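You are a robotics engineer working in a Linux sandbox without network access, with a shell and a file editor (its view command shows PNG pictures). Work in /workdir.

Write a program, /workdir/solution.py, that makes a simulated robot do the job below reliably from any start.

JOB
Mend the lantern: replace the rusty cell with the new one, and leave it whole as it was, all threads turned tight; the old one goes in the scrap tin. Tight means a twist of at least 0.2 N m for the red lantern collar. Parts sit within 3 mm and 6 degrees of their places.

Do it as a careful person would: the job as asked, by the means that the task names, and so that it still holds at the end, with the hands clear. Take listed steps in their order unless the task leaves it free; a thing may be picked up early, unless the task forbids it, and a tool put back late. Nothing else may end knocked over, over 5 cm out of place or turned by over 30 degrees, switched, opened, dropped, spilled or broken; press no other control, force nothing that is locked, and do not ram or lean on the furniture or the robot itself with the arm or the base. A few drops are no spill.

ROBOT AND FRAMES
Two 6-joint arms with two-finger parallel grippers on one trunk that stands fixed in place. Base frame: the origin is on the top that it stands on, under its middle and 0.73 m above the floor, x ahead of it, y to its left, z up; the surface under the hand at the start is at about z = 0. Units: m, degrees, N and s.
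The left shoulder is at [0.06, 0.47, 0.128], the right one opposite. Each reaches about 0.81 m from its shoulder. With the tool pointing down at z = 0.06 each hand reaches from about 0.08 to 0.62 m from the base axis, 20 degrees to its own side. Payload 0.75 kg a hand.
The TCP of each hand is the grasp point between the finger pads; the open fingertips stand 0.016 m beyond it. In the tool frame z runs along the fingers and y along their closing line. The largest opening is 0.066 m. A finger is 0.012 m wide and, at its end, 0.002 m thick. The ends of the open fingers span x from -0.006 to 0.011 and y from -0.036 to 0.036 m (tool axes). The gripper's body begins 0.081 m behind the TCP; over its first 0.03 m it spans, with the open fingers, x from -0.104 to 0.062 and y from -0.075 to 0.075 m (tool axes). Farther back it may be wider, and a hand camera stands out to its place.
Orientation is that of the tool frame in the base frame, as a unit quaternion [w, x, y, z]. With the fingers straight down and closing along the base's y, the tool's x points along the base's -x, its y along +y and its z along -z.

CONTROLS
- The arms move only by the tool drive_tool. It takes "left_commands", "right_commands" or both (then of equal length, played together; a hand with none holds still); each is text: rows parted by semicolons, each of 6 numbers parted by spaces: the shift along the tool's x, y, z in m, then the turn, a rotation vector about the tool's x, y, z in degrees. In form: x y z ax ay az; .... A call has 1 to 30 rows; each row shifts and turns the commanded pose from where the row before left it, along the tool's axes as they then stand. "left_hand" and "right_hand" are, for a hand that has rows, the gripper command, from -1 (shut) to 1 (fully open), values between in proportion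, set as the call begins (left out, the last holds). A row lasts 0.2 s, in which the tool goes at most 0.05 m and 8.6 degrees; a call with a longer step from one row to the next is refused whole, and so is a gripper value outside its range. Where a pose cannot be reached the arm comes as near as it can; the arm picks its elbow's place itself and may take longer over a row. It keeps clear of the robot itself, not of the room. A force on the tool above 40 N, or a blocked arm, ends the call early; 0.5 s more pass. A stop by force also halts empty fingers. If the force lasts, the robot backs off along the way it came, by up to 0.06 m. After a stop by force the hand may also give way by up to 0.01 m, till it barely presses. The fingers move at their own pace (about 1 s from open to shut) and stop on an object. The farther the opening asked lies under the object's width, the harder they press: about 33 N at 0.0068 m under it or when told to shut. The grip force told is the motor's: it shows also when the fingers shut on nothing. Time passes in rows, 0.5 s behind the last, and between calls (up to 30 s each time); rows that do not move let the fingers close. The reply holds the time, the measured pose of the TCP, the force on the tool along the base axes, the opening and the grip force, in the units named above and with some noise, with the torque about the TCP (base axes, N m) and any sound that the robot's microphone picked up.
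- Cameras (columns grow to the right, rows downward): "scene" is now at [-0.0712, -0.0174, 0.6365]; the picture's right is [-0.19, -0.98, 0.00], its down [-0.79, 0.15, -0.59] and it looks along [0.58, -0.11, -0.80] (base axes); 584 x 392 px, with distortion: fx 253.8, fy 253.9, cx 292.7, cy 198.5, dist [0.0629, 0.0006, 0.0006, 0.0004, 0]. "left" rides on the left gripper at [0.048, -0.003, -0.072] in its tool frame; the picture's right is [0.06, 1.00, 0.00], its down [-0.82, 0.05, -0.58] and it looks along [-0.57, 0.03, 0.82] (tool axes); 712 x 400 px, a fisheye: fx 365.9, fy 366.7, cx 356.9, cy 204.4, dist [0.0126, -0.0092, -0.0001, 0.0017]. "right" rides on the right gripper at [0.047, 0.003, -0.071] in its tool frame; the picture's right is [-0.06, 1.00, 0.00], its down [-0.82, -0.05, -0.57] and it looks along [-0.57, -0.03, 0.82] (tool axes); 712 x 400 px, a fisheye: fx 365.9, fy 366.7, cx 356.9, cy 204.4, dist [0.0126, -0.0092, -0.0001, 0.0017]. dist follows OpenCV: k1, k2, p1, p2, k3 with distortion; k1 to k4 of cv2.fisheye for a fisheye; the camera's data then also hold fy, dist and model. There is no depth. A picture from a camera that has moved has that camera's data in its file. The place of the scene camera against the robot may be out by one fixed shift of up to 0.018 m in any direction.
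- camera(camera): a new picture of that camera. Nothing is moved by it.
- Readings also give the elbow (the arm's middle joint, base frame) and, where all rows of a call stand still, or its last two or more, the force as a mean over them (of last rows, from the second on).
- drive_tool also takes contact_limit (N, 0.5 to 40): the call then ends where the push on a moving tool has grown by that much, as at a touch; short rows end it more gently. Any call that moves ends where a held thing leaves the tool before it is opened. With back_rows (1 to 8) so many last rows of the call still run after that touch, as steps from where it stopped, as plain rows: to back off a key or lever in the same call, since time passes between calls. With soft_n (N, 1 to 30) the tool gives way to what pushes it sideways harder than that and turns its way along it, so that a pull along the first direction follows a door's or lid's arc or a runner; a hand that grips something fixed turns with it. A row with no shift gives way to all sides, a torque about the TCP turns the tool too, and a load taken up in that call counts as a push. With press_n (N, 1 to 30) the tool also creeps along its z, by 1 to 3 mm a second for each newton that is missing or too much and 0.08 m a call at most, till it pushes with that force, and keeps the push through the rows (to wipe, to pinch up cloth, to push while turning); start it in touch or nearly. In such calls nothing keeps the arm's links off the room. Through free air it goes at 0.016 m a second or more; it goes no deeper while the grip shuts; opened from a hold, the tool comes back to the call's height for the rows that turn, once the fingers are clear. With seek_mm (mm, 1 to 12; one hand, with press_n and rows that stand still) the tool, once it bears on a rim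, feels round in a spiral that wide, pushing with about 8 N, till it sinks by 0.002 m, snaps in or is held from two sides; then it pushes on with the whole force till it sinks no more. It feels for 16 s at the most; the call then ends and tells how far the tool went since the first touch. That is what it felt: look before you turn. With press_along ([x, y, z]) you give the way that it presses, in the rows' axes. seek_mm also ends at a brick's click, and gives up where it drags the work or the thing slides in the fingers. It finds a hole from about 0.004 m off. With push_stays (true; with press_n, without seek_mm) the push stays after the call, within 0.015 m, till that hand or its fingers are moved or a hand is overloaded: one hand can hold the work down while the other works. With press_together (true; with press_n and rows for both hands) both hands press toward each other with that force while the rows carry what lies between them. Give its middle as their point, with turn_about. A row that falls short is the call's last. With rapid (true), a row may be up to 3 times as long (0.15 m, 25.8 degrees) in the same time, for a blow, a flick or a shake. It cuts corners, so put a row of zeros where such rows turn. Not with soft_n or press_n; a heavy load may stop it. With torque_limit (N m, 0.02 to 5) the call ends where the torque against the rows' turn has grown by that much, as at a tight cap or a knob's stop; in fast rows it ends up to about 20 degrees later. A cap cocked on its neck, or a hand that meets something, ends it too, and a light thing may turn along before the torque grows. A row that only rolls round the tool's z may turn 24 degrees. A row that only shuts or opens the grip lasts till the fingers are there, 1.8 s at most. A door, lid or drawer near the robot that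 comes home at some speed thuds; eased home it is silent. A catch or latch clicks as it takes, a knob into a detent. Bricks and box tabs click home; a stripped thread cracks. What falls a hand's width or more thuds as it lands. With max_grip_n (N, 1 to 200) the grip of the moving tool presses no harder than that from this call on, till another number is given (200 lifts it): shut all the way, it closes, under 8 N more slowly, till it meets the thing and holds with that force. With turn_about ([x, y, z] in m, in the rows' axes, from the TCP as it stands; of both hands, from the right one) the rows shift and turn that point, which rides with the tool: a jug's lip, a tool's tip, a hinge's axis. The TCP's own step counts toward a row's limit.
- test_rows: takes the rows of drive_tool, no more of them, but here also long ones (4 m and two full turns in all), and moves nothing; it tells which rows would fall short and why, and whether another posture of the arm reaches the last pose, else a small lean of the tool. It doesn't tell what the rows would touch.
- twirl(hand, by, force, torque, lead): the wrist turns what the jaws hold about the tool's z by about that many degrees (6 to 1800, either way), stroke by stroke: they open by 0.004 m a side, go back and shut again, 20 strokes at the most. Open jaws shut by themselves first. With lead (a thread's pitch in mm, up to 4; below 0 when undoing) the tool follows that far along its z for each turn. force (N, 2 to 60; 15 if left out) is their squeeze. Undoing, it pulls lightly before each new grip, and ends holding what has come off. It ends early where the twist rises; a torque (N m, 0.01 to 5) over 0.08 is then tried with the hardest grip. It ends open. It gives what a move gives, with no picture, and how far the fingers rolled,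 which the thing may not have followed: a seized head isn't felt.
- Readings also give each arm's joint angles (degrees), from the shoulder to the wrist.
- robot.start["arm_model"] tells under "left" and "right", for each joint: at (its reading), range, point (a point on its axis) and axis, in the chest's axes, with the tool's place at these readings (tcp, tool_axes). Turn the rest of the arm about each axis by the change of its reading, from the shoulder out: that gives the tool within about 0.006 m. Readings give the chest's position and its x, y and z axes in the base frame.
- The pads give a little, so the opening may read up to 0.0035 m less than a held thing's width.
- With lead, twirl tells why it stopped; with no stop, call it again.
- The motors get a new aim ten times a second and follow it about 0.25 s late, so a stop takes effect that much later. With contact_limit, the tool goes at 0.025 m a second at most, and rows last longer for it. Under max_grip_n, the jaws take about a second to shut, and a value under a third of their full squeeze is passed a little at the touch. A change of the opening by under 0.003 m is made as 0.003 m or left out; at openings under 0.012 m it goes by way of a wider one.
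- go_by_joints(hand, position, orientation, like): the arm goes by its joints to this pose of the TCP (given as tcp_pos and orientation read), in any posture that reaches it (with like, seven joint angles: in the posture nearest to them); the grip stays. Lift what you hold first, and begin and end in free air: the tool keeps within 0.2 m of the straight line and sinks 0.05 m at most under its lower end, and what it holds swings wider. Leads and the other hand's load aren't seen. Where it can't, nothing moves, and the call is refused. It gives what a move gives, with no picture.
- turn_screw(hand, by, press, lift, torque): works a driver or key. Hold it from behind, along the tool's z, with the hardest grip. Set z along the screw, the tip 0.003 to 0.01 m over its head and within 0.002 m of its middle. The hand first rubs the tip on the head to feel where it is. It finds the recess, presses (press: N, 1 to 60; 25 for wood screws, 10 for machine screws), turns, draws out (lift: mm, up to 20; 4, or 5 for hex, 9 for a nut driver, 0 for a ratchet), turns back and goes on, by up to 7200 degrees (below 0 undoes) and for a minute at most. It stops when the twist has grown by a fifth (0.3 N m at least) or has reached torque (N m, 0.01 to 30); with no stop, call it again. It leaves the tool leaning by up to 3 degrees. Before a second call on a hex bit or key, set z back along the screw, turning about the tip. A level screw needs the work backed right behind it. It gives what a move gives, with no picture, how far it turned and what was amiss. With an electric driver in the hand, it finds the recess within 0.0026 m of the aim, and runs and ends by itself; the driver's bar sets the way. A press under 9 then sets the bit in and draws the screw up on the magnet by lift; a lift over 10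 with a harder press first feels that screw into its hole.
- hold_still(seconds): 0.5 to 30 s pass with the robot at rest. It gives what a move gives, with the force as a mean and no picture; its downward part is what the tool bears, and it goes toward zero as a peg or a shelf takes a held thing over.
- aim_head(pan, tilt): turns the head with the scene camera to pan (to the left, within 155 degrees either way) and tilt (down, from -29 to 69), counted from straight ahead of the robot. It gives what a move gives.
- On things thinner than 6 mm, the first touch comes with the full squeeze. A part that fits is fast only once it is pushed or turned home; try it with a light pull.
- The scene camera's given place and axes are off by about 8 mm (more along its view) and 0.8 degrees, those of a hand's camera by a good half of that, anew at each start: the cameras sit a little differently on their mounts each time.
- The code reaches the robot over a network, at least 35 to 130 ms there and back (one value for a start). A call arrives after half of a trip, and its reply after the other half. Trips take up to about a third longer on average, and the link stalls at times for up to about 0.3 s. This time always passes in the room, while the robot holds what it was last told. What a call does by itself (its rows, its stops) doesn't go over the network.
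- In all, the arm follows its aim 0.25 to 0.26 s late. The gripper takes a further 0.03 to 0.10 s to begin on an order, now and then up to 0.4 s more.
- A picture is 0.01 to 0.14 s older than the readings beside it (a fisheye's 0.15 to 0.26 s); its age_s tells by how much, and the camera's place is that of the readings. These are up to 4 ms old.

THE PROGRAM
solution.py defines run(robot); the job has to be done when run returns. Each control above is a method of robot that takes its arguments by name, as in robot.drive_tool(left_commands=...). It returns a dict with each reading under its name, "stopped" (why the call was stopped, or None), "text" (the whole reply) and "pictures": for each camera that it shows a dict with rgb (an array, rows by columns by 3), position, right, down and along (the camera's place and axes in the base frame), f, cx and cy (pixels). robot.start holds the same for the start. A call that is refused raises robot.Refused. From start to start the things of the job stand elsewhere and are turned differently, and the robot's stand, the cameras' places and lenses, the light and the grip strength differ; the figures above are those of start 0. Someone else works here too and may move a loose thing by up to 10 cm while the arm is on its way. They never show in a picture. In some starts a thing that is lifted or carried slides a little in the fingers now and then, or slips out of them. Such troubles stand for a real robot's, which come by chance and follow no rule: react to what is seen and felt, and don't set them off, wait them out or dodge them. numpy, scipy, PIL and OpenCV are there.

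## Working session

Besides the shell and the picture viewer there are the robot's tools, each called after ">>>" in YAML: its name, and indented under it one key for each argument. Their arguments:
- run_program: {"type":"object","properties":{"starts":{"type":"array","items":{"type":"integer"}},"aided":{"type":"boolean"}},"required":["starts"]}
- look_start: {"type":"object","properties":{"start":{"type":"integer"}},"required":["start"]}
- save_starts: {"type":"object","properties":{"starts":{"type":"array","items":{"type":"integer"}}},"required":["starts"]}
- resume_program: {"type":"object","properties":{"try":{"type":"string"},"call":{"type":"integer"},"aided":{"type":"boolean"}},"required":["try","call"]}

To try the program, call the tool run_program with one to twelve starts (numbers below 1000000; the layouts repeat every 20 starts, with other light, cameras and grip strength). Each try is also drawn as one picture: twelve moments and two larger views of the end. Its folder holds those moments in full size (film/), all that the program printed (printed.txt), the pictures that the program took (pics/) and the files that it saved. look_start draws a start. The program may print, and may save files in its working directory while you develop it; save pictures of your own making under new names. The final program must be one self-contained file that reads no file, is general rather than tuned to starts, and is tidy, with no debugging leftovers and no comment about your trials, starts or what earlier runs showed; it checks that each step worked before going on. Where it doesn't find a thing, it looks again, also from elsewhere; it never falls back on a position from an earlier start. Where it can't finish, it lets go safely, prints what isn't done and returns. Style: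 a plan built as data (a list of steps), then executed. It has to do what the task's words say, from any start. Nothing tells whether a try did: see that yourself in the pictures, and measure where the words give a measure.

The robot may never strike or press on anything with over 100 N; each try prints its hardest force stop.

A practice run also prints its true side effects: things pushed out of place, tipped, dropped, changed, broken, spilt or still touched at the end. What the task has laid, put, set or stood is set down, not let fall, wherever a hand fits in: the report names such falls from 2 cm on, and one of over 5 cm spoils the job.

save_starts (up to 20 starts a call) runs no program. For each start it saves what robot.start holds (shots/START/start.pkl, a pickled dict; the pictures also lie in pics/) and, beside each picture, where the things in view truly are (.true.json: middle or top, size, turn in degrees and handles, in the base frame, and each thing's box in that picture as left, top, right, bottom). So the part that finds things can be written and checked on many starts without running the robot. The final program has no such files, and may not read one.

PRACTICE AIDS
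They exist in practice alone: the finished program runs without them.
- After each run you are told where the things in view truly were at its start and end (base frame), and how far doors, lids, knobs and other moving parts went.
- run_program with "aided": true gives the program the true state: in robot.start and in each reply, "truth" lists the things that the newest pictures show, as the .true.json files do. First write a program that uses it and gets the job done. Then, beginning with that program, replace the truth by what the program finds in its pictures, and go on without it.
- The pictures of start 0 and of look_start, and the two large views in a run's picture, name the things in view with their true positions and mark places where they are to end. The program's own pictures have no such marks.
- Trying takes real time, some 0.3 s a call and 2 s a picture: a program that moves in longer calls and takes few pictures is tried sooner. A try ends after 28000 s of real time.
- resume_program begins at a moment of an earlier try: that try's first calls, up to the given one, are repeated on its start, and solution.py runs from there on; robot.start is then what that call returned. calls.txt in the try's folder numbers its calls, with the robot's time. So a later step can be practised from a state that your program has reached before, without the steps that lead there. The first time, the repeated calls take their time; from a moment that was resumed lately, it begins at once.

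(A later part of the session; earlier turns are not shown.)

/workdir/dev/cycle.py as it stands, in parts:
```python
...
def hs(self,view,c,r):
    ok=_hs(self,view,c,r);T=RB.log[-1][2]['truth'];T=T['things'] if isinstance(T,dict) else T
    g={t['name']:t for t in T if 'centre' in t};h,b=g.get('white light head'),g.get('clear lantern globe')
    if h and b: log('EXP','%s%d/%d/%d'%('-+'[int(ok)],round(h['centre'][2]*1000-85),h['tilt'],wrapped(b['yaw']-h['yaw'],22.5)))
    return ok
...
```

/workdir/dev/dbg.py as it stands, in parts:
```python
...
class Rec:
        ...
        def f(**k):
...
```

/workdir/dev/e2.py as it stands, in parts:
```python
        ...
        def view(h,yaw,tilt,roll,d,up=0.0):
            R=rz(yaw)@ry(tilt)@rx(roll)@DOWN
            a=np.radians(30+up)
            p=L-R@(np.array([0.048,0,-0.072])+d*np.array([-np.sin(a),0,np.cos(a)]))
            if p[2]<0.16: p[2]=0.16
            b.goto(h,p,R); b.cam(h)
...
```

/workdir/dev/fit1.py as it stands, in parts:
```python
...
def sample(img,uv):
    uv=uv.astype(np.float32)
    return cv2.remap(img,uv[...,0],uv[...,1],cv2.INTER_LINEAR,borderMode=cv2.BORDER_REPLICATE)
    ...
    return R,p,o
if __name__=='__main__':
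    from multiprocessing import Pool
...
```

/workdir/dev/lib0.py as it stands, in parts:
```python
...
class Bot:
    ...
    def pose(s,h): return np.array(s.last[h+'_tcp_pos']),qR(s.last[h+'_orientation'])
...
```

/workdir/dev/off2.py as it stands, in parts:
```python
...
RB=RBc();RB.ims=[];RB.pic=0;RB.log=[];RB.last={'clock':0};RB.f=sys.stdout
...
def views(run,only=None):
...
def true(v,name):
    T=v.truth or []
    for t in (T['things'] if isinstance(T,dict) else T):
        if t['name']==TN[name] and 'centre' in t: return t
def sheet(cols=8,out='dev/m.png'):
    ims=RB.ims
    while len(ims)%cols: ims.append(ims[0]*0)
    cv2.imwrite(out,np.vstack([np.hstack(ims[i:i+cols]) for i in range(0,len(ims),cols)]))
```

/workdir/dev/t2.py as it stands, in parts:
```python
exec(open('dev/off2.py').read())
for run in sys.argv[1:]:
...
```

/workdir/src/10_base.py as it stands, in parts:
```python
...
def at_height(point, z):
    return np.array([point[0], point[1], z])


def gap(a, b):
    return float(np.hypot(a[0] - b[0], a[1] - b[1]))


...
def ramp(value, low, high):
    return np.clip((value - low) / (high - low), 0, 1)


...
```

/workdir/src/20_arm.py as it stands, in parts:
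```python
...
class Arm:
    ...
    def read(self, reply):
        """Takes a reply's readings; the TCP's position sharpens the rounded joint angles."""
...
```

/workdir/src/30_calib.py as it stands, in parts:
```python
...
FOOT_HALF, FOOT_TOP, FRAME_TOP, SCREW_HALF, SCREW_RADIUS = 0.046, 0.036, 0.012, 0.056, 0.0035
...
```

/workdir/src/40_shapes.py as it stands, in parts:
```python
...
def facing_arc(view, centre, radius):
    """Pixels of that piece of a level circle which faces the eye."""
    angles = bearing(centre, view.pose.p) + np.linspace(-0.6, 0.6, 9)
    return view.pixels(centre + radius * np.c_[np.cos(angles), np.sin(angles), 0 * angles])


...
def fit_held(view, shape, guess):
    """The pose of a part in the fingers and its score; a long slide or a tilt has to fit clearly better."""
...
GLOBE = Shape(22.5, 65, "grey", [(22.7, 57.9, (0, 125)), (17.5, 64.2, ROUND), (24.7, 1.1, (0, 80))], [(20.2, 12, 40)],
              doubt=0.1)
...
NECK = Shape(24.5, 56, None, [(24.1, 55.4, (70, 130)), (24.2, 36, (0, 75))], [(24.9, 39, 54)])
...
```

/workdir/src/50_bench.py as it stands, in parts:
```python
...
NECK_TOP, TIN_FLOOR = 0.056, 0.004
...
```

```bash
cd /workdir && cat src/50_bench.py; cat src/30_calib.py
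```

```text
# ---------------------------------------------------------------- the bench and what is on it

ON_BENCH, IN_LANTERN, IN_TIN = "on the bench", "in the lantern", "in the tin"
IN_HAND, ON_HEAD, LOST = "in the hand", "on the light head", "lost"
NECK_TOP, TIN_FLOOR = 0.056, 0.004
LOOK_HEIGHT = 0.16
MIDDLE_LEAN = np.radians(7)

# Points on the open fingers, the gripper's body and the wrist (tool frame).
HAND = 1e-3 * np.array([(x, side * y, z) for side in (1, -1)
                        for z, y, xs in ((16, 36, (-6, 9)), (0, 42, (-8, 12)), (-15, 49, (-13, 15)), (-30, 56, (-19, 18)),
                                         (-50, 66, (-25, 0, 22)), (-60, 15, (35, 70)))
                        for x in xs]
                       + [(x, y, z) for x in np.linspace(-104, 62, 7) for y in np.linspace(-75, 75, 6) for z in (-81, -111)]
                       + [(x, y, z) for x in (-50, 0, 50) for y in (-50, 0, 50) for z in (-150, -190, -230)])


class Part:
    """A loose thing. Heights in m: of its underside when seated in the lantern, of what it has to pass
    over on the way there, and of the pads above its underside; width is that between the pads."""

    def __init__(self, name, shape, place, seat=0.0, rim=0.0, hold=0.0, width=0.0):
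        self.name, self.shape, self.place = name, shape, place
        self.seat, self.rim, self.hold, self.width = seat, rim, hold, width
        self.pose = None
        self.fallen = False
        self.tilt = 0.0

    @property
    def model(self):
        return FALLEN[self.shape] if self.fallen else self.shape

    @property
    def settled(self):
        """Whether it stands upright and, in the lantern, has gone all the way down."""
        return not self.fallen and self.pose.p[2] < self.seat + 0.01

    @property
    def middle(self):
        return self.shape.middle(self.pose)

    @property
    def top(self):
        return self.cylinder()[3]

    def cylinder(self):
        """The upright cylinder (x, y, radius, top) round it."""
        if not self.fallen:
            return *self.pose.p[:2], self.shape.extent, self.pose.p[2] + self.shape.top
        points = self.pose.apply(self.model.circles)
        return *self.middle[:2], np.linalg.norm((points - self.middle)[:, :2], axis=1).max(), points[:, 2].max()


def at_least(pose, height):
    return pose.shifted(max(0.0, height - pose.p[2]) * UP)


def grasp_pose(point, yaw, lean):
    """The hand's pose with the middle of its pads at this point."""
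    pose = hand_pose(point, yaw, lean)
    return pose.shifted(-pose.R @ PAD)


def carry_pose(grip, point, yaw, tilt=0.0):
    """The hand's pose at which a part held like this has this tilt, and its underside's middle at the point."""
    R = hand_pose(point, yaw).R
    axis = R @ grip.R[:, 2]
    R = rotation(unit(np.cross(axis, UP)) * (np.arccos(np.clip(axis[2], -1, 1)) - tilt)) @ R
    return Pose(R, point - R @ grip.p)


def least_lean(arm, *points):
    """The least lean with which the arm can work at all these points, or None."""
    for lean in np.radians([0, 10, 20, -15]):
        if all(arm.reaches(hand_pose(at_height(p + 0.01 * unit(p - arm.shoulder), LOOK_HEIGHT + 0.015),
                                     bearing(arm.shoulder, p), lean)) for p in points):
            return lean
    return None


class Bench:
    """What is known of the things on the bench, and where that leaves room."""

    def __init__(self):
        self.parts = {part.name: part for part in (
            Part("collar", COLLAR, IN_LANTERN, seat=0.051, rim=0.124, hold=0.022, width=0.057),
            Part("globe", GLOBE, IN_LANTERN, seat=0.059, rim=0.114, hold=0.038, width=0.0443),
            Part("reflector", REFLECTOR, ON_HEAD, seat=0.082, rim=0.114, hold=0.012, width=0.0368),
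            Part("head", HEAD, IN_LANTERN, seat=0.056, rim=0.078, hold=0.014, width=0.038),
            Part("rusty cell", OLD_CELL, IN_LANTERN, seat=0.008, rim=NECK_TOP, hold=0.059, width=0.0316),
            Part("new cell", NEW_CELL, ON_BENCH, seat=0.008, rim=NECK_TOP, hold=0.059, width=0.0316),
            Part("tin", TIN, ON_BENCH))}
        self.tin = self.parts["tin"]
        self.lantern = self.overview = None
        self.clutter = np.zeros((0, 4))
        self.taken = []

    def at(self, place):
        return [part for part in self.parts.values() if part.place == place]

    def seat_pose(self, part):
        return upright(at_height(self.lantern.p, part.seat))

    def place_lantern(self, pose):
        self.lantern = pose
        for part in self.at(IN_LANTERN):
            part.pose = self.seat_pose(part)

    def bareness(self, places, span):
        """The share of bare wood round each of these places in the first picture from the head."""
        around = places[:, None] + bench_grid(np.zeros(3), span, span / 4)
        return sample(colour_map(self.overview, "wood"), self.overview.pixels(around)).mean(1)

    def map_clutter(self):
        """Notes the places that are taken by things which are no part of the job."""
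        places = bench_grid([0.1, 0, 0.015], 0.7, 0.025)
        places = places[(places[:, 0] > -0.15) & (places[:, 0] < 0.65) & (self.room(places) > 0.06)]
        places = places[self.bareness(places, 0.012) < 0.3]
        self.clutter = np.c_[places[:, :2], np.tile([0.018, 0.2], (len(places), 1))]

    def obstacles(self, without=()):
        """Upright cylinders (x, y, radius, top) round everything that stands on the bench."""
        found = [(*self.lantern.p[:2], radius, top) for radius, top in ((0.088, 0.013), (0.062, FOOT_TOP), (0.025, NECK_TOP))]
        return np.array(found + [part.cylinder() for part in self.parts.values()
                                 if part.pose is not None and part.place != IN_HAND and part not in without])

    def room(self, places, without=()):
        """The distance from each of these places to the nearest obstacle."""
        things = self.obstacles(without)
        return (np.linalg.norm(places[:, None, :2] - things[:, :2], axis=-1) - things[:, 2]).min(1)

    def clearance(self, pose, without=()):
        """The room round the open hand; one that leans far also has to mind the clutter."""
        points, things = pose.apply(HAND)[:, None], self.obstacles(without)
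        if pose.R[2, 2] > -0.9:
            things = np.vstack([things, self.clutter])
        beside = np.linalg.norm(points[..., :2] - things[:, :2], axis=-1) - things[:, 2]
        return min(np.maximum(beside, points[..., 2] - things[:, 3]).min(), 4 * points[HAND[:, 2] < FINGERTIP, 0, 2].min())

    def ceiling(self):
        """The height at which fingertips or a carried part pass over everything."""
        return max(self.obstacles()[:, 3].max(), 0.07) + 0.014

    def lifted(self, arm, pose):
        """The pose, raised so far that the hand and its load pass over everything."""
        lowest = pose.apply(HAND)[:, 2].min()
        if arm.held:
            lowest = min(lowest, (pose @ arm.grip).apply(FALLEN[arm.held.shape].circles)[:, 2].min())
        return pose.shifted(max(0.0, self.ceiling() - lowest) * UP)

    def can_work(self, arm, pose, without=()):
        """Whether the hand has room at this pose, and reaches it from above."""
        return self.clearance(pose, without) > 0 and arm.reaches(pose) and arm.reaches(at_least(pose, LOOK_HEIGHT + 0.012))

    def ways(self, arm, pose_at, point, without=()):
        """The poses pose_at(yaw) at which the hand can work, those with the most room first."""
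        def merit(turn):
            return min(self.clearance(poses[turn], without), 0.012) - 0.002 * abs(turn)

        heading = bearing(arm.shoulder, point)
        poses = {turn: pose_at(heading + turn) for turn in np.radians([0, -20, 20, -40, 40, -65, 65, -90, 90])}
        return (poses[turn] for turn in sorted(poses, key=merit, reverse=True) if self.can_work(arm, poses[turn], without))

    def ways_down(self, arm, point, without=()):
        """The hand's poses at which its load rests on this point."""
        return self.ways(arm, lambda yaw: carry_pose(arm.grip, point, yaw, arm.held.tilt), point, without)

    def grips(self, part, pose, arms, quarters):
        """Grips on a fallen part at this pose, to set it down so many quarter turns nearer to upright.

        Each is the arm, the hand's pose and the part's next tilt."""
        heading, tilt = attitude(pose)
        rests = np.array([0, part.model.lie, np.pi])
        wanted = rests[max(np.abs(rests - tilt).argmin() - quarters, 0)]
        point = pose.apply(part.model.waist * UP)
        for arm in arms:
            for yaw in heading + np.radians(np.arange(0, 360, 30 if tilt > 3 else 180)):
                for way in (1, -1) if tilt > 3 else (np.cos(yaw - heading),):
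                    hand = grasp_pose(point, yaw, MIDDLE_LEAN + way * (wanted - tilt) / 2)
                    if self.can_work(arm, hand, [part]):
                        yield arm, hand, wanted

    def landing(self, arm, takers):
        """The hand's pose for setting its load on a free spot, from which the takers can go on with it."""
        part = arm.held
        for spot in self.free_spots(part, takers):
            for hand in self.ways_down(arm, spot + FALLEN[part.shape].resting(spot, 0.0, part.tilt).p * UP):
                poses = [(hand @ arm.grip).nudged(np.r_[np.zeros(5), turn]) for turn in (-0.1, 0.1)]
                if not part.tilt or all(any(self.grips(part, pose, takers, 1)) for pose in poses):
                    return hand
        raise Trouble(f"there is no free place for the {part.name}")

    def free_spots(self, part, arms):
        """Bare places on the bench that these arms reach well, away from the other things; the best first."""
        spots = bench_grid([0.27, 0, 0], 0.4, 0.02)
        spots = spots[(spots[:, 0] > 0.14) & (spots[:, 0] < 0.37)]
        room = np.min([self.room(spots, [part])] + [np.linalg.norm(spots - spot, axis=1) - 0.03 for spot in self.taken], 0)
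        spans = np.array([np.linalg.norm((spots - arm.shoulder)[:, :2], axis=1) for arm in arms])
        cost = 8 * np.maximum((0.13 if part.fallen else 0.085) - room, 0) + 9 * (room < 0.035) \
            + 6 * np.maximum(spans.max(0) - 0.53, 0) + 10 * np.maximum(0.27 - spans.min(0), 0) \
            + 2 * np.maximum(0.9 - self.bareness(spots, 0.05), 0) \
            + 0.5 * np.linalg.norm(spots - self.lantern.p, axis=1) + 0.5 * np.abs(spots[:, 0] - 0.25)
        return (spots[i] for i in np.argsort(cost)[:80]
                if cost[i] < 9 and all(least_lean(arm, spots[i]) is not None for arm in arms))

    def places_for(self, part, middle, span, step):
        """The places in this square where the part could be."""
        places = bench_grid(at_height(middle, 0.0), span, step)
        places = places[(places[:, 0] > 0.03) & (places[:, 0] < 0.55) & (np.abs(places[:, 1]) < 0.48)]
        return places[self.vacant(places, part)]

    def vacant(self, places, part):
        """Which places are not in the lantern's foot or the clutter nor in another thing of the part's colour."""
        vacant = np.abs(self.lantern.local(places)[:, :2]).max(1) > 0.06
        vacant &= KDTree(self.clutter[:, :2]).query(places[:, :2])[0] > 0.022
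        for other in self.at(ON_BENCH):
            if other is not part and other.shape.colour == part.shape.colour:
                vacant &= np.linalg.norm((places - other.middle)[:, :2], axis=1) > other.shape.radius + 0.008
        return vacant

    def vantage(self, arm, point, yaw):
        """A pose from which the hand's camera sees this point of the bench, or None."""
        for back, lean in ((0.06, 0), (0.09, 0), (0.1, 10), (0.13, 20), (0.17, 25), (0.22, 30), (0.0, -15), (-0.04, -25)):
            pose = hand_pose(at_height(point, LOOK_HEIGHT) + about_z(yaw) @ [-back, 0, 0], yaw, np.radians(lean))
            pose = self.lifted(arm, pose)
            if abs(pose.p[1]) < abs(arm.shoulder[1]) + 0.03 and arm.reaches(pose.shifted(0.01 * UP)):
                return pose
        return None

# ---------------------------------------------------------------- calibration

# Outer, end and inner edge of the +y finger (tool frame, y counted from its pad).
FINGER_EDGES = 1e-3 * np.array([[[8.4, 2.0, 16.0], [13.9, 14.3, -12.0]],
                                [[5.9, -0.4, 16.3], [-5.9, 0.5, 15.5]],
                                [[-1.7, 0.0, 16.0], [-23.9, 6.2, -45.0]]])
FOOT_HALF, FOOT_TOP, FRAME_TOP, SCREW_HALF, SCREW_RADIUS = 0.046, 0.036, 0.012, 0.056, 0.0035
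CORNERS = np.array([[1, 1], [-1, 1], [-1, -1], [1, -1]], float)
SCREWS = np.c_[CORNERS * SCREW_HALF, np.full(4, FRAME_TOP + 0.001)]
LANTERN_TOP = 0.124


def finger_contour(opening):
    """Points and tangents of both fingers' outlines; the normals will point off the fingers."""
    points, tangents = [], []
    for (a, b), count, way in zip(FINGER_EDGES, (12, 4, 14), (1, -1, -1)):
        ends = (0.2, 0.8) if count == 4 else (0.1, 1.0)
        points.append(a + np.linspace(*ends, count)[:, None] * (b - a) + [0, opening / 2, 0])
        tangents.append(np.tile(way * (b - a), (count, 1)))
    points, tangents = np.vstack(points), np.vstack(tangents)
    return np.vstack([points, points * [1, -1, 1]]), np.vstack([tangents, tangents * [-1, 1, -1]])


def finger_step(inner, outer):
    return ramp(inner.max(-1), 95, 70) * ramp(outer.max(-1) - inner.max(-1), 20, 50)


def see_fingers(view, mount, reach):
    """A function that tells how far a camera mount misses the fingers in this picture."""
    points, tangents = finger_contour(view.opening)
    pixels, normals = image_normals(view, mount, points, tangents)
    found, good = find_edges(view, pixels, normals, reach, finger_step)
    return lambda pose: ((view.pixels(points[good], pose) - found[good]) * normals[good]).sum(1)


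def mount_prior(given, mount):
    error = given.error_to(mount)
    return np.r_[error[:3] @ given.R / [0.004, 0.004, 0.008], error[3:] / 0.005]


def fit_mount(view, given):
    """Where the camera sits on the gripper, from the fingers' outlines."""
    points, tangents = finger_contour(view.opening)
    normals = image_normals(view, given, points, tangents)[1]
    bright = cv2.GaussianBlur(ramp(view.rgb.max(2), 55, 95), (0, 0), 3)
    side = np.arange(-0.015, 0.0151, 0.0015)
    shifts = np.stack(np.meshgrid(side, side, np.arange(-0.026, 0.027, 0.002)), -1).reshape(-1, 3) @ given.R.T
    pixels = view.pixels(points - shifts[:, None], given)
    contrast = (sample(bright, pixels + 5 * normals) - sample(bright, pixels - 5 * normals)).sum(1)
    mount = given.shifted(shifts[contrast.argmax()])
    for reach in (10, 5, 3):
        misses = see_fingers(view, mount, reach)
        mount = mount.nudged(solve(lambda x: np.r_[misses(mount.nudged(x)) / 0.5,
                                                   mount_prior(given, mount.nudged(x))], np.zeros(6), 1e-3))
    return mount if (np.abs(misses(mount)) < 1.5).sum() > 36 else None


def behind_cylinder(eye, points, radius, bottom, top):
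    """Which points an upright cylinder round the origin hides from the eye."""
    line = points[:, None] + (eye - points)[:, None] * np.linspace(0.01, 0.9, 50)[:, None]
    return ((np.hypot(line[..., 0], line[..., 1]) < radius) & (line[..., 2] > bottom) & (line[..., 2] < top)).any(1)


def red_step(inner, outer):
    return ramp(redness(inner), 0.2, 0.3) * ramp(redness(inner) - redness(outer), 0.05, 0.2) \
        * ramp(outer.sum(-1) - inner.sum(-1), -30, 10)


def see_foot(view, camera, reach):
    """Misses of the red foot's outline, as a function of the camera's pose in the lantern's frame."""
    points, tangents = [], []
    for a, b in zip(CORNERS * FOOT_HALF, np.roll(CORNERS, -1, 0) * FOOT_HALF):
        facing = camera.p[:2] @ unit(a + b) > FOOT_HALF + 0.03 * camera.p[2]
        line = a + np.linspace(0.08, 0.92, 14)[:, None] * (b - a)
        points.append(np.c_[line * 1.025, np.full(14, FRAME_TOP - 0.001)] if facing
                      else np.c_[line, np.full(14, FOOT_TOP - 0.002)])
        tangents.append(np.tile(np.r_[a - b, 0], (14, 1)))
    points, tangents = np.vstack(points), np.vstack(tangents)
    pixels, normals = image_normals(view, camera, points, tangents)
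    found, good = find_edges(view, pixels, normals, reach, red_step)
    good &= ~behind_cylinder(camera.p, points, 0.031, FOOT_TOP, LANTERN_TOP)
    return lambda pose: ((view.pixels(points[good], pose) - found[good]) * normals[good]).sum(1)


def find_screw(view, camera, screw):
    """The pixel of a screw head's middle: a colourless disc in the wooden frame."""
    side = np.linspace(-3.6, 3.6, 49) * SCREW_RADIUS
    grid = np.stack([*np.meshgrid(side, side), np.zeros((49, 49))], -1)
    radius = np.linalg.norm(grid, axis=-1) / SCREW_RADIUS
    middle = screw.copy()
    for attempt in range(4):
        pixels = view.pixels(middle + grid, camera)
        rgb = sample(view.rgb, pixels)
        tint = rgb[..., 0] - rgb[..., 2]
        wood = np.median(tint[(radius > 1.4) & (radius < 1.9)])
        if attempt == 0:
            discs = cv2.GaussianBlur(tint, (0, 0), 4) - cv2.GaussianBlur(tint, (0, 0), 8)
            middle += grid.reshape(-1, 3)[np.where(radius < 1.5, discs, np.inf).argmin()]
            continue
        depth = wood - np.percentile(tint[radius < 1.5], 15)
        if depth < 18 or not view.inside(pixels[radius < 1.6], 0).all():
            return None
        loss = (wood - tint) / depth
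        weight = ramp(loss, 0.3, 0.7) * (radius < 1.6)
        middle += (weight[..., None] * grid).sum((0, 1)) / weight.sum()
    if (loss[(radius > 1.35) & (radius < 1.75)] > 0.6).mean() > 0.08 or (loss[radius < 0.7] > 0.5).mean() < 0.8:
        return None
    return view.pixels(middle, camera)


def see_screws(view, camera):
    """Misses of the frame's screws, as a function of the camera's pose in the lantern's frame."""
    hidden = behind_cylinder(camera.p, SCREWS, 0.032, FOOT_TOP, LANTERN_TOP)
    seen = [(screw, find_screw(view, camera, screw)) for screw in SCREWS[~hidden]]
    points = np.array([screw for screw, pixel in seen if pixel is not None]).reshape(-1, 3)
    found = np.array([pixel for _, pixel in seen if pixel is not None]).reshape(-1, 2)
    return lambda pose: (view.pixels(points, pose) - found).ravel()


def match_foot(view, near):
    """The foot's rough pose: the red square that best fits the picture near this point."""
    side = np.arange(-0.14, 0.1401, 0.002)
    grid = np.stack([*np.meshgrid(near[0] + side, near[1] + side), np.full((len(side),) * 2, 0.03)], -1)
    pixels = view.pixels(grid)
    rgb = sample(view.rgb, pixels)
    red = (ramp(redness(rgb), 0.2, 0.3) * view.inside(pixels)).astype(np.float32)
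    best, patch = (0.0, None), np.stack(np.meshgrid(*[np.arange(-35, 36) * 0.002] * 2), -1)
    for yaw in np.radians(np.arange(-45, 45, 5)):
        size = np.abs(patch @ about_z(yaw)[:2, :2]).max(-1)
        square = (size < FOOT_HALF) * 1.0 - (size > FOOT_HALF + 0.004) * (size < FOOT_HALF + 0.016)
        fit = cv2.matchTemplate(red, square.astype(np.float32), cv2.TM_CCORR) / (square > 0).sum()
        row, column = np.unravel_index(fit.argmax(), fit.shape)
        if fit.max() > best[0]:
            best = (fit.max(), Pose(about_z(yaw), at_height(grid[row + 35, column + 35], 0.0)))
    return best[1] if best[0] > 0.45 else None


def fit_camera(view, lantern):
    """The camera's pose in the lantern's frame from this picture alone, or None."""
    rough = match_foot(view, lantern.p)
    if rough is None:
        return None
    start = camera = Pose(lantern.R, rough.p).inverse() @ view.pose
    for reach in (14, 9, 5, 3):
        foot, screws = see_foot(view, camera, reach), see_screws(view, camera)

        def misses(x):
            pose = camera.nudged(x)
            return np.r_[foot(pose) / 3, screws(pose) / (0.5 if reach < 9 else 3),
                         start.error_to(pose) / np.repeat([0.015, 0.04], 3)]
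        camera = camera.nudged(solve(misses, np.zeros(6), 1e-3))
    return camera if (np.abs(foot(camera)) < 2.5).sum() > 10 else None


def calibrate(arm, views, cameras, lantern, lantern_known):
    """Fits joint offsets, camera mount and lantern pose to the screws, foot and fingers in the views.

    Returns the lantern's pose, the number of screws that agree, and their mean miss in pixels."""
    for _ in range(2):
        screws = [see_screws(view, camera) for view, camera in zip(views, cameras)]
        feet = [see_foot(view, camera, 3) for view, camera in zip(views, cameras)]
        fingers = [see_fingers(view, arm.mount, 3) for view in views]

        def unpack(x):
            offsets, mount = arm.offsets + x[:6], arm.mount.nudged(x[6:12])
            frame = lantern.nudged([x[12], x[13], 0, 0, 0, x[14]])
            return offsets, mount, frame, [frame.inverse() @ arm.forward(v.joints + offsets) @ mount for v in views]

        def misses(x):
            offsets, mount, frame, poses = unpack(x)
            return np.concatenate([offsets / OFFSET_SPREAD, mount_prior(arm.given_mount, mount),
                                   x[12:] / (0.003 if lantern_known else 0.1)]
                                  + [m(pose) / 0.3 for m, pose in zip(screws, poses)]
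                                  + [m(pose) / 3.0 for m, pose in zip(feet, poses)]
                                  + [m(mount) / len(views) ** 0.5 for m in fingers])
        arm.offsets, arm.mount, lantern, cameras = unpack(solve(misses, np.zeros(15), 1e-3))
    for view, camera in zip(views, cameras):
        view.pose = lantern @ camera
    miss = np.linalg.norm(np.concatenate([m(c) for m, c in zip(screws, cameras)]).reshape(-1, 2), axis=1)
    return lantern, int((miss < 1.5).sum()), float(np.minimum(miss, 3).sum() / max(len(miss), 1))
```

```bash
cd /workdir && ls runs | grep 033; for r in runs/033*; do echo $r; grep -E "EXP|flange" $r/notes.txt | awk '{printf "%s %s %s; ", ($3=="flange"?$1:""), ($3=="flange"?"":""), $4}' | cut -c1-1500; echo; done
```

```text
033_start62
033_start93
033_start94
033_start98
runs/033_start62
#195  0.73;   +0/0/-1; #242  0.93;   +0/0/8; #258  0.95;   +0/0/8;   clean|; #322  0.15;   -16/0/0; #333  0.76;   +3/5/0; #350  1.07;   +0/0/0;   clean|; #412  0.30;   -16/0/0; #423  0.16;   -12/7/-1; #431  0.16;   -11/7/-1; #441  0.96;   +0/0/-1; #458  1.04;   +0/0/0;   clean|; #521  0.41;   +16/2/0; #537  0.99;   +0/0/-1;   clean|; #603  0.90;   +0/0/-4; #619  0.83;   +0/0/-5;   clean|; #683  0.31;   -17/0/0; #695  0.50;   +14/4/0; #712  0.20;   -68/3/0; #745  0.73;   +0/0/0;   ALONG|; #772  0.15;   -14/0/0; #787  0.24;   -13/3/0; #803  0.95;   +0/0/-1; #820  1.04;   +0/0/10;   clean|; #885  0.20;   -17/0/0; #901  0.97;   +0/0/-2; #918  1.02;   +0/0/9;   clean|; #1016  0.19;   -16/0/0; #1031  0.27;   -16/0/0; #1043  0.21;   -16/3/0; #1054  0.90;   +0/0/0; #1071  1.03;   +0/0/10;   clean|; 

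runs/033_start93
#190  0.81;   +0/0/-3; #234  0.13;   -17/0/0; #250  0.87;   +0/0/2; #266  0.98;   +0/0/3;   clean|; #332  0.68;   +15/0/0; #348  0.94;   +0/0/1;   clean|; #411  0.14;   -16/0/0; #432  0.30;   -16/1/0; #447  0.15;   -15/1/0; #459  0.78;   +15/2/0; #476  0.21;   -66/4/0; #511  0.75;   +0/0/-2;   ALONG|; #538  0.93;   +0/0/-2; #553  0.96;   +0/0/-2;   clean|; #622  0.83;   +16/0/0; #638  0.12;   -68/0/0; #672  0.68;   +0/0/-1;   ALONG|; #698  0.76;   +14/0/0; #714  0.10;   -68/0/0; #749  0.58;   +0/0/-5;   ALONG|; #779  0.13;   -16/0/0; #798  0.13;   -15/1/0; #810  0.40;   +16/2/0; #827  0.21;   -72/2/0; #863  0.79;   +0/0/0;   ALONG|; #891  0.13;   -17/0/0; #906  0.16;   -17/0/0; #918  0.81;   +16/3/0; #935  0.21;   -68/5/0; #970  0.66;   +0/0/0;   ALONG|; 

runs/033_start94
#150  0.77;   +0/0/0; #195  0.92;   +0/0/-1; #211  0.97;   +0/0/0;   clean|; #276  0.93;   +0/0/-1; #291  0.92;   +0/0/-1;   clean|; #358  0.15;   -17/0/0; #375  0.82;   +0/1/-1; #392  0.21;   -48/14/1; #426  0.85;   +0/0/0;   ALONG|; #453  0.13;   -18/0/0; #471  0.13;   -16/1/0; #480  0.12;   -8/8/0; #493  0.92;   +0/0/0; #510  1.01;   +0/0/1;   clean|; #609  0.13;   -18/0/1; #629  0.46;   +2/4/0; #646  0.21;   -48/12/0; #675  0.97;   +0/0/0;   ALONG|; 

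runs/033_start98
#195  0.82;   +0/0/0; #240  0.20;   -18/0/0; #259  0.29;   -17/1/0; #275  0.86;   +0/0/0; #291  0.98;   +0/0/9;   clean|; #359  0.45;   +17/0/0; #374  0.20;   -66/2/0; #405  0.57;   +0/0/0;   ALONG|; #432  0.80;   +15/0/0; #448  0.20;   -69/0/0; #483  0.72;   +0/0/-4;   ALONG|; #510  0.90;   +16/0/0; #526  0.16;   -68/2/0; #544  0.89;   +0/0/-5;   ALONG|; 
```

```bash
cd /workdir && cat > dev/hs.py <<'E'
exec(open('dev/off2.py').read())
import re
def cases(runs):
    for run in runs:
        L=open(f'runs/{run}/notes.txt').read()
        ids={int(m.group(1)) for m in re.finditer(r'#(\d+) t\d+ flange',L)}
        for v in views(run,ids):
            h,g=true(v,'head'),true(v,'globe')
            if not v.held or h is None or g is None: continue
            v.rise=h['centre'][2]*1000-85;v.grise=g['centre'][2]*1000-92;v.run=run;v.h=h;v.g=g
            yield v
if __name__=='__main__':
    import os
    ims=[]
    for v in cases(['033_start62','033_start93','033_start98','033_start94']):
        if v.grise>30: continue
        c=v.held[0].p
        px=facing_arc(v,at_height(c,NECK_TOP+0.001),0.0228)
        share=np.median(sample(v.rgb,px))/np.percentile(v.rgb,80)
        bad=(share>0.4)!=(v.rise<5)
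        if not bad and len([1 for i in ims if not i[0]])>=12: continue
        m=px.mean(0);S=240;k=2.4
        M=np.array([[-k,0,S/2+k*m[0]],[0,-k,S/2+k*m[1]]]);im=cv2.warpAffine(v.rgb.astype(np.uint8)[...,::-1].copy(),M,(S,S),flags=cv2.INTER_CUBIC)
        for p in px: cv2.circle(im,tuple(np.round((M@[*p,1])*8).astype(int).tolist()),6,(0,255,0),-1,cv2.LINE_AA,3)
        cv2.putText(im,'%s %d r%.0f g%.0f %.2f'%(v.run[-2:],v.i,v.rise,v.grise,share),(3,12),0,.42,(0,0,255) if bad else (0,255,255));ims.append((bad,im))
    RB.ims=[i[1] for i in sorted(ims,key=lambda i:i[0])];sheet(6)
E
python dev/hs.py
```

```text
(no output)
```

View /workdir/dev/m.png

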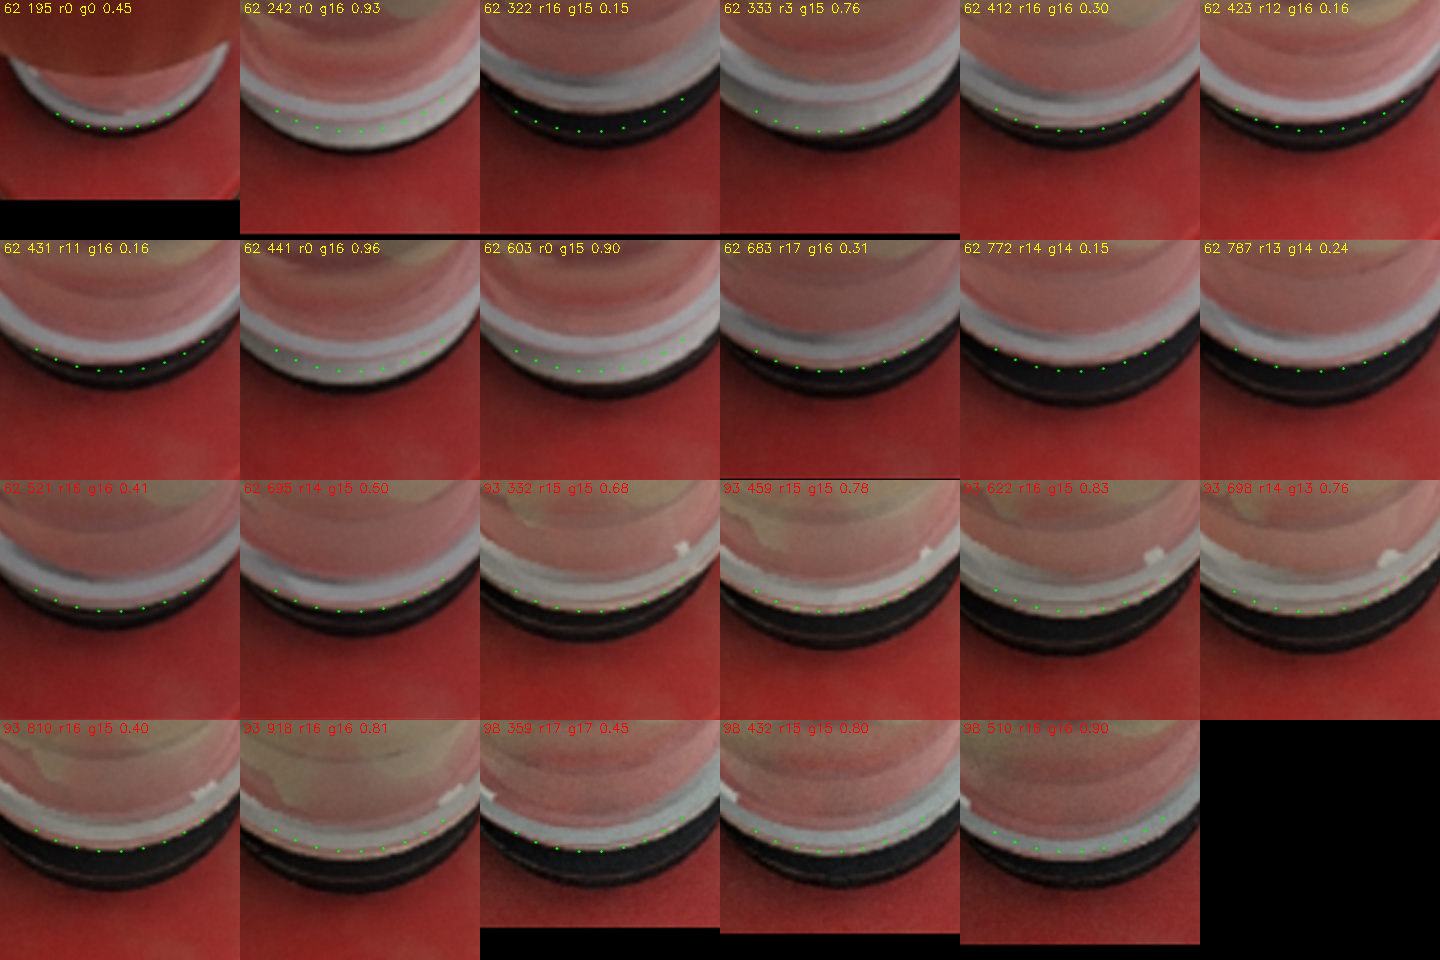

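```bash
cd /workdir && cat > dev/hs2.py <<'E'
exec(open('dev/hs.py').read().split("if __name__")[0])
def bare_neck(view, centre):
    radii = np.arange(0.017, 0.034, 0.0002)
    rgb = sample(view.rgb, np.array([facing_arc(view, at_height(centre, NECK_TOP), radius) for radius in radii]))
    black = ramp(rgb.max(-1) / np.percentile(view.rgb, 80), 0.55, 0.3)
    wall = (NECK_TOP - FOOT_TOP) * (gap(view.pose.p, centre) - NECK.radius) / (view.pose.p[2] - FOOT_TOP)
    return np.median(black.sum(0)) * 0.0002 , wall
rows=[]
for run in ['033_start62','033_start93','033_start98','033_start94']:
    L=open(f'runs/{run}/notes.txt').read()
    ids={int(m.group(1)) for m in re.finditer(r'#(\d+) t\d+ flange',L)}
    for v in views(run,ids):
        h,g=true(v,'head'),true(v,'globe')
        if h is None or g is None: continue
        rise=h['centre'][2]*1000-85;gr=g['centre'][2]*1000-92
        low=v.held and 5<gr<30
        c=v.held[0].p if low else LANT if 0 else None
        if c is None:
            m=re.search(r'calib .*?\] \[.*?\] \[(.*?)\]',L);c=np.array(m.group(1).split(),float)/1000
        w,wall=bare_neck(v,c)
        rows.append(('low' if low else 'top' if v.held else 'free',rise>5,run[-2:],v.i,round(rise),round((w-wall)*1000,1),round(wall*1000,1)))
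for kind in ('low','top','free'):
    for up in (False,True):
        print(kind,up,' '.join('%s:%d:%.1f(%.1f)'%(r[2],r[4],r[5],r[6]) for r in sorted(rows,key=lambda r:r[5]) if r[0]==kind and r[1]==up))
E
python dev/hs2.py
```

```text
low False 94:2:-1.5(3.0) 62:0:-1.4(2.8) 62:0:-1.0(2.8) 94:0:-1.0(3.0) 94:0:-0.9(3.2) 93:0:-0.7(3.2) 94:0:-0.7(3.1) 62:0:-0.4(2.8) 62:0:-0.4(2.9) 62:0:-0.2(2.9) 98:0:-0.1(2.3) 62:3:0.3(2.7) 94:0:0.5(3.1) 94:0:0.9(3.4) 93:0:1.0(3.2) 62:0:1.4(3.0)
low True 62:16:0.4(2.9) 62:16:0.7(2.8) 62:11:1.2(2.8) 62:12:1.4(2.9) 62:14:1.4(2.8) 62:17:1.7(2.8) 93:15:1.7(3.1) 94:17:1.7(3.1) 62:17:1.8(2.9) 93:16:1.8(3.1) 93:16:1.9(3.3) 93:15:2.0(3.0) 94:18:2.0(3.1) 98:16:2.2(2.4) 94:8:2.2(3.2) 94:16:2.3(3.1) 93:15:2.6(3.1) 93:14:2.6(3.2) 98:17:2.6(2.3) 94:18:2.6(3.2) 62:16:2.7(2.9) 62:16:2.7(3.0) 98:15:2.7(2.4) 98:18:2.8(2.4) 93:16:2.9(3.3) 93:16:2.9(3.1) 93:16:3.0(3.1) 62:13:3.1(3.1) 62:16:3.2(2.9) 62:16:3.3(2.7) 93:16:3.3(3.1) 62:14:3.6(3.0) 98:17:3.6(2.5) 93:15:3.7(3.0) 93:17:3.9(3.2) 93:17:4.1(3.3) 93:17:4.8(3.3)
top False 62:0:-2.0(2.1) 62:0:-1.7(2.2) 62:0:-1.5(2.3) 94:0:-1.2(2.4) 62:0:-1.1(2.1) 93:0:-0.9(2.4) 94:0:-0.9(2.5) 94:0:-0.9(2.5) 62:0:-0.8(2.2) 62:0:-0.7(2.0) 62:0:-0.7(2.1) 62:0:-0.5(2.4) 62:0:-0.5(2.1) 93:0:-0.0(2.3) 94:0:0.0(2.5) 93:0:0.4(2.4) 98:0:0.4(1.8) 98:0:0.5(1.3) 98:0:0.6(1.5) 93:0:1.5(2.2)
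top True 62:68:7.1(2.1) 93:68:7.3(2.1) 93:68:7.5(2.2) 93:68:7.5(2.2) 94:48:7.6(2.7) 93:72:7.7(2.2) 93:66:7.8(2.3) 98:69:7.9(1.7) 98:66:8.0(1.8) 98:68:8.0(1.7) 94:48:8.1(2.8)
free False 62:0:-0.1(2.5) 94:0:-0.0(3.0) 93:0:0.4(2.3) 93:0:0.8(3.0) 93:0:1.1(3.3) 98:0:1.4(1.6) 93:0:1.6(3.1) 93:0:1.7(2.4) 98:0:1.8(1.8)
free True 
```

```bash
cd /workdir && cat > dev/hs3.py <<'E'
exec(open('dev/hs.py').read().split("if __name__")[0])
rows=[];P=[]
for v in cases(['033_start62','033_start93','033_start98','033_start94']):
    if not 5<v.grise<30: continue
    g=v.held[0]
    pose,score=fit_held(v,GLOBE,g)
    out=[]
    for c in (g,pose):
        radii = np.arange(0.014, 0.034, 0.0002)
        rgb = sample(v.rgb, np.array([facing_arc(v, c.p, radius) for radius in radii]))/np.percentile(v.rgb,80)
        lo=np.median(rgb.min(-1),1)
        # outermost bright
        k=np.flatnonzero(lo>0.5)
        out.append(radii[k[-1]]*1000 if len(k) else 0)
    white=ramp(rgb.min(-1)/rgb.max(-1),0.75,0.85)*(rgb.max(-1)>0.5)
    P.append((v.rise>5,np.median(rgb,1),radii,v.run[-2:],out[1]))
    rows.append((v.rise>5,v.run[-2:],round(v.rise),out[0],out[1],score,np.median(white.sum(0))*0.2))
for j,n in ((3,'guess'),(4,'fit'),(6,'white')):
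  for up in (False,True):
    print(n,up,' '.join('%s:%d:%.1f'%(r[1],r[2],r[j]) for r in sorted(rows,key=lambda r:r[j]) if r[0]==up))
print(np.round(sorted(r[5] for r in rows),2))
im=np.vstack([np.repeat(np.clip(p[1]*200,0,255)[None],12,0) for p in sorted(P,key=lambda p:(p[0],p[3]))]).astype(np.uint8)
cv2.imwrite('dev/m.png',cv2.resize(im,None,fx=8,fy=1,interpolation=0)[...,::-1])
E
python dev/hs3.py
```

```text
guess False 94:2:25.6 62:3:25.8 62:0:26.4 94:0:26.4 62:0:26.8 94:0:26.8 62:0:27.0 62:0:27.2 62:0:27.4 94:0:27.4 94:0:27.4 62:0:27.6 98:0:28.0 93:0:28.2 93:0:28.6 94:0:29.0
guess True 62:16:22.8 93:15:24.2 62:11:24.6 62:14:24.6 94:18:24.6 62:12:24.8 93:16:24.8 93:16:24.8 93:15:24.8 98:18:24.8 98:17:24.8 94:17:24.8 62:13:25.0 94:18:25.0 94:16:25.0 94:8:25.0 62:16:25.2 62:17:25.2 62:16:25.2 62:16:25.2 93:17:25.2 62:16:25.4 62:14:25.4 62:16:25.4 93:16:25.4 93:17:25.4 98:17:25.4 62:17:25.6 93:16:25.6 93:15:25.8 93:17:25.8 98:15:25.8 93:15:26.0 93:14:26.0 98:16:26.4 93:16:26.6 93:16:27.2
fit False 62:0:24.0 94:2:25.8 94:0:26.4 94:0:26.6 62:0:27.0 62:0:27.0 62:3:27.2 62:0:27.4 62:0:27.8 94:0:27.8 94:0:27.8 62:0:28.0 98:0:28.0 93:0:28.4 93:0:29.8 94:0:30.4
fit True 93:16:24.0 62:14:24.2 93:16:24.2 93:15:24.2 93:15:24.2 93:16:24.2 93:16:24.2 94:17:24.2 62:16:24.4 62:16:24.4 93:16:24.4 93:17:24.4 62:16:24.6 62:11:24.6 98:18:24.6 94:18:24.6 94:16:24.6 94:8:24.6 94:18:24.6 62:12:24.8 98:17:24.8 93:17:25.0 93:15:25.0 98:16:25.0 62:14:25.2 93:17:25.2 98:17:25.2 62:16:25.4 62:16:25.4 62:13:25.4 62:17:25.4 62:16:25.4 62:17:25.6 98:15:25.6 93:15:25.8 93:14:26.0 93:16:26.4
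white False 62:0:3.4 94:2:4.1 94:0:4.8 94:0:4.9 62:0:5.0 93:0:5.2 62:0:5.3 62:0:5.4 62:0:5.6 98:0:5.7 94:0:5.8 93:0:5.8 62:0:5.9 94:0:6.0 62:3:6.5 94:0:6.9
white True 93:15:2.3 62:11:2.5 62:12:2.5 98:17:2.5 93:17:2.5 94:18:2.6 98:16:2.6 94:18:2.7 93:15:2.7 93:16:2.7 94:8:2.7 93:17:2.7 94:16:2.7 93:16:2.7 98:18:2.7 93:16:2.7 93:16:2.8 93:16:2.8 98:17:2.9 93:15:2.9 62:16:2.9 93:17:2.9 62:16:3.1 98:15:3.1 62:16:3.2 94:17:3.2 62:16:3.2 62:14:3.2 62:14:3.3 62:13:3.3 62:17:3.4 62:17:3.7 93:15:3.8 62:16:3.9 93:16:4.2 93:14:4.3 62:16:4.5
[0.49 0.51 0.53 0.54 0.55 0.56 0.57 0.58 0.6  0.6  0.61 0.61 0.62 0.63 0.63 0.63 0.64 0.64 0.64 0.64 0.65 0.65 0.65 0.65 0.66 0.66 0.67 0.67 0.67 0.68 0.68 0.68 0.68 0.69 0.69 0.69 0.7  0.7  0.7
 0.7  0.7  0.71 0.71 0.72 0.72 0.72 0.72 0.73 0.74 0.74 0.75 0.75 0.76]
```

View /workdir/dev/m.png

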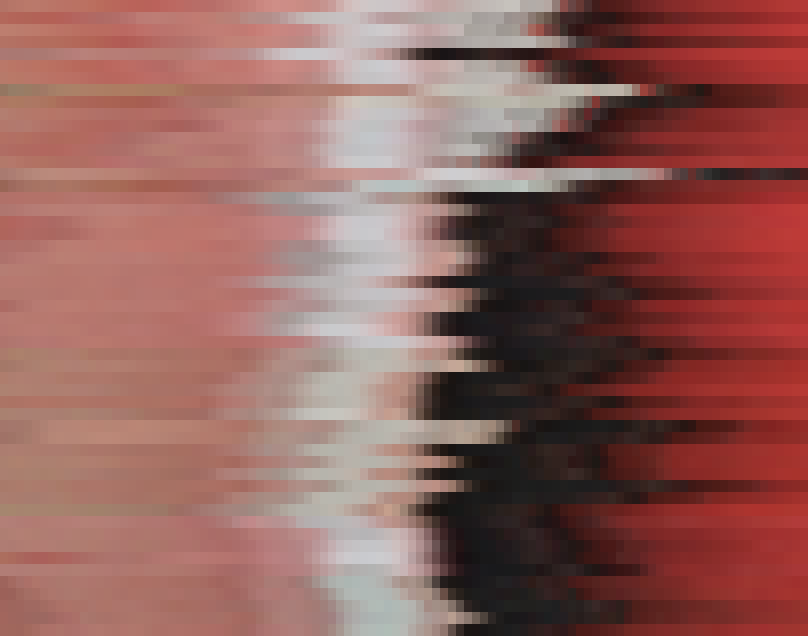

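```bash
cd /workdir && cat > dev/hs4.py <<'E'
exec(open('dev/hs.py').read().split("if __name__")[0])
rows=[]
for run in sys.argv[1:]:
    L=open(f'runs/{run}/notes.txt').read()
    ids={int(m.group(1)) for m in re.finditer(r'#(\d+) t\d+ flange',L)}
    m=re.search(r'calib .*?\] \[.*?\] \[(.*?)\]',L);c=np.array(m.group(1).split(),float)/1000
    for v in views(run,ids):
        h,g=true(v,'head'),true(v,'globe')
        if h is None or g is None: continue
        rise=h['centre'][2]*1000-85;gr=g['centre'][2]*1000-92
        low=v.held and 5<gr<30
        radii = np.arange(0.015, 0.033, 0.0002)
        rgb = sample(v.rgb, np.array([facing_arc(v, at_height(c,NECK_TOP), radius) for radius in radii]))/np.percentile(v.rgb,80)
        wall = (NECK_TOP - FOOT_TOP) * (gap(v.pose.p, c) - NECK.radius) / (v.pose.p[2] - FOOT_TOP)
        black = np.median(ramp(rgb.max(-1), 0.55, 0.3).sum(0))*.2
        white = np.median((ramp(rgb.min(-1)/rgb.max(-1),0.75,0.85)*(rgb.max(-1)>0.5)).sum(0))*.2
        rows.append(('low' if low else 'top' if v.held else 'free',rise>5,run[-2:],round(rise),white-black+wall*1000,white-black,white))
for j in (4,5):
 for kind in ('low','top','free'):
    for up in (False,True):
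        print(kind,up,' '.join('%s:%d:%.1f'%(r[2],r[3],r[j]) for r in sorted(rows,key=lambda r:r[j]) if r[0]==kind and r[1]==up))
 print()
E
python dev/hs4.py 033_start62 033_start93 033_start98 033_start94
```

```text
low False 62:0:2.3 94:0:5.5 93:0:6.2 62:0:6.2 94:0:6.6 62:0:6.7 94:2:6.8 94:0:6.9 98:0:7.0 93:0:7.3 62:0:7.3 62:0:7.4 62:3:7.9 94:0:8.0 62:0:8.4 94:0:8.6
low True 93:17:-2.3 93:17:-1.2 93:17:-1.1 93:15:-1.1 93:16:-0.6 98:17:-0.5 93:16:-0.1 62:14:-0.1 93:16:-0.0 98:18:0.1 98:17:0.2 62:16:0.3 62:16:0.5 93:15:0.6 94:18:0.6 62:13:0.7 98:15:0.7 98:16:0.8 93:15:0.9 62:16:1.0 94:16:1.0 93:16:1.1 93:16:1.1 94:8:1.1 93:16:1.1 94:18:1.3 62:12:1.7 93:14:1.7 93:15:1.7 62:11:2.0 94:17:2.1 62:16:2.1 62:17:2.2 62:17:2.4 62:14:2.4 62:16:3.4 62:16:4.1
top False 98:0:2.4 94:0:3.1 62:0:3.5 93:0:3.8 93:0:5.7 98:0:7.2 93:0:8.0 98:0:8.8 62:0:9.8 62:0:10.0 62:0:10.2 93:0:10.2 62:0:10.2 94:0:10.3 62:0:10.6 62:0:10.6 94:0:10.7 62:0:10.9 94:0:11.0 62:0:12.0
top True 98:66:-10.0 98:69:-9.9 93:66:-9.8 93:72:-9.7 98:68:-9.7 93:68:-9.5 93:68:-9.3 94:48:-9.3 93:68:-9.3 62:68:-9.0 94:48:-6.7
free False 93:0:1.5 98:0:1.8 93:0:1.8 98:0:1.9 93:0:1.9 93:0:2.5 93:0:2.7 94:0:3.0 62:0:3.7
free True 

low False 62:0:-0.6 94:0:2.3 94:2:3.2 94:0:3.3 93:0:3.3 62:0:3.4 94:0:3.9 62:0:3.9 93:0:4.3 62:0:4.4 62:0:4.4 94:0:4.7 98:0:4.8 62:3:5.1 94:0:5.4 62:0:5.6
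low True 93:17:-5.3 93:17:-4.3 93:17:-4.1 93:15:-4.0 93:16:-3.6 93:16:-3.1 93:16:-3.1 62:14:-3.0 98:17:-2.8 94:18:-2.8 62:16:-2.5 93:15:-2.4 94:16:-2.3 62:16:-2.3 94:8:-2.3 62:13:-2.3 93:15:-2.2 98:18:-2.1 93:16:-2.0 93:16:-2.0 98:17:-2.0 94:18:-2.0 93:16:-1.9 62:16:-1.8 98:15:-1.5 62:12:-1.4 98:16:-1.4 93:15:-1.3 94:17:-1.2 93:14:-1.2 62:11:-1.0 62:16:-0.7 62:17:-0.6 62:17:-0.5 62:14:-0.5 62:16:0.3 62:16:1.1
top False 94:0:0.5 98:0:0.7 62:0:1.1 93:0:1.4 93:0:3.5 93:0:5.7 98:0:5.9 98:0:7.2 62:0:7.6 62:0:7.8 94:0:7.8 93:0:7.8 62:0:8.1 62:0:8.1 94:0:8.2 62:0:8.4 94:0:8.5 62:0:8.6 62:0:8.6 62:0:9.9
top True 93:66:-12.1 94:48:-12.0 93:72:-11.9 93:68:-11.8 98:66:-11.7 98:69:-11.6 93:68:-11.5 93:68:-11.5 98:68:-11.3 62:68:-11.1 94:48:-9.5
free False 93:0:-1.8 93:0:-1.3 93:0:-0.7 93:0:-0.4 94:0:0.0 98:0:0.1 98:0:0.2 93:0:0.3 62:0:1.2
free True 
```

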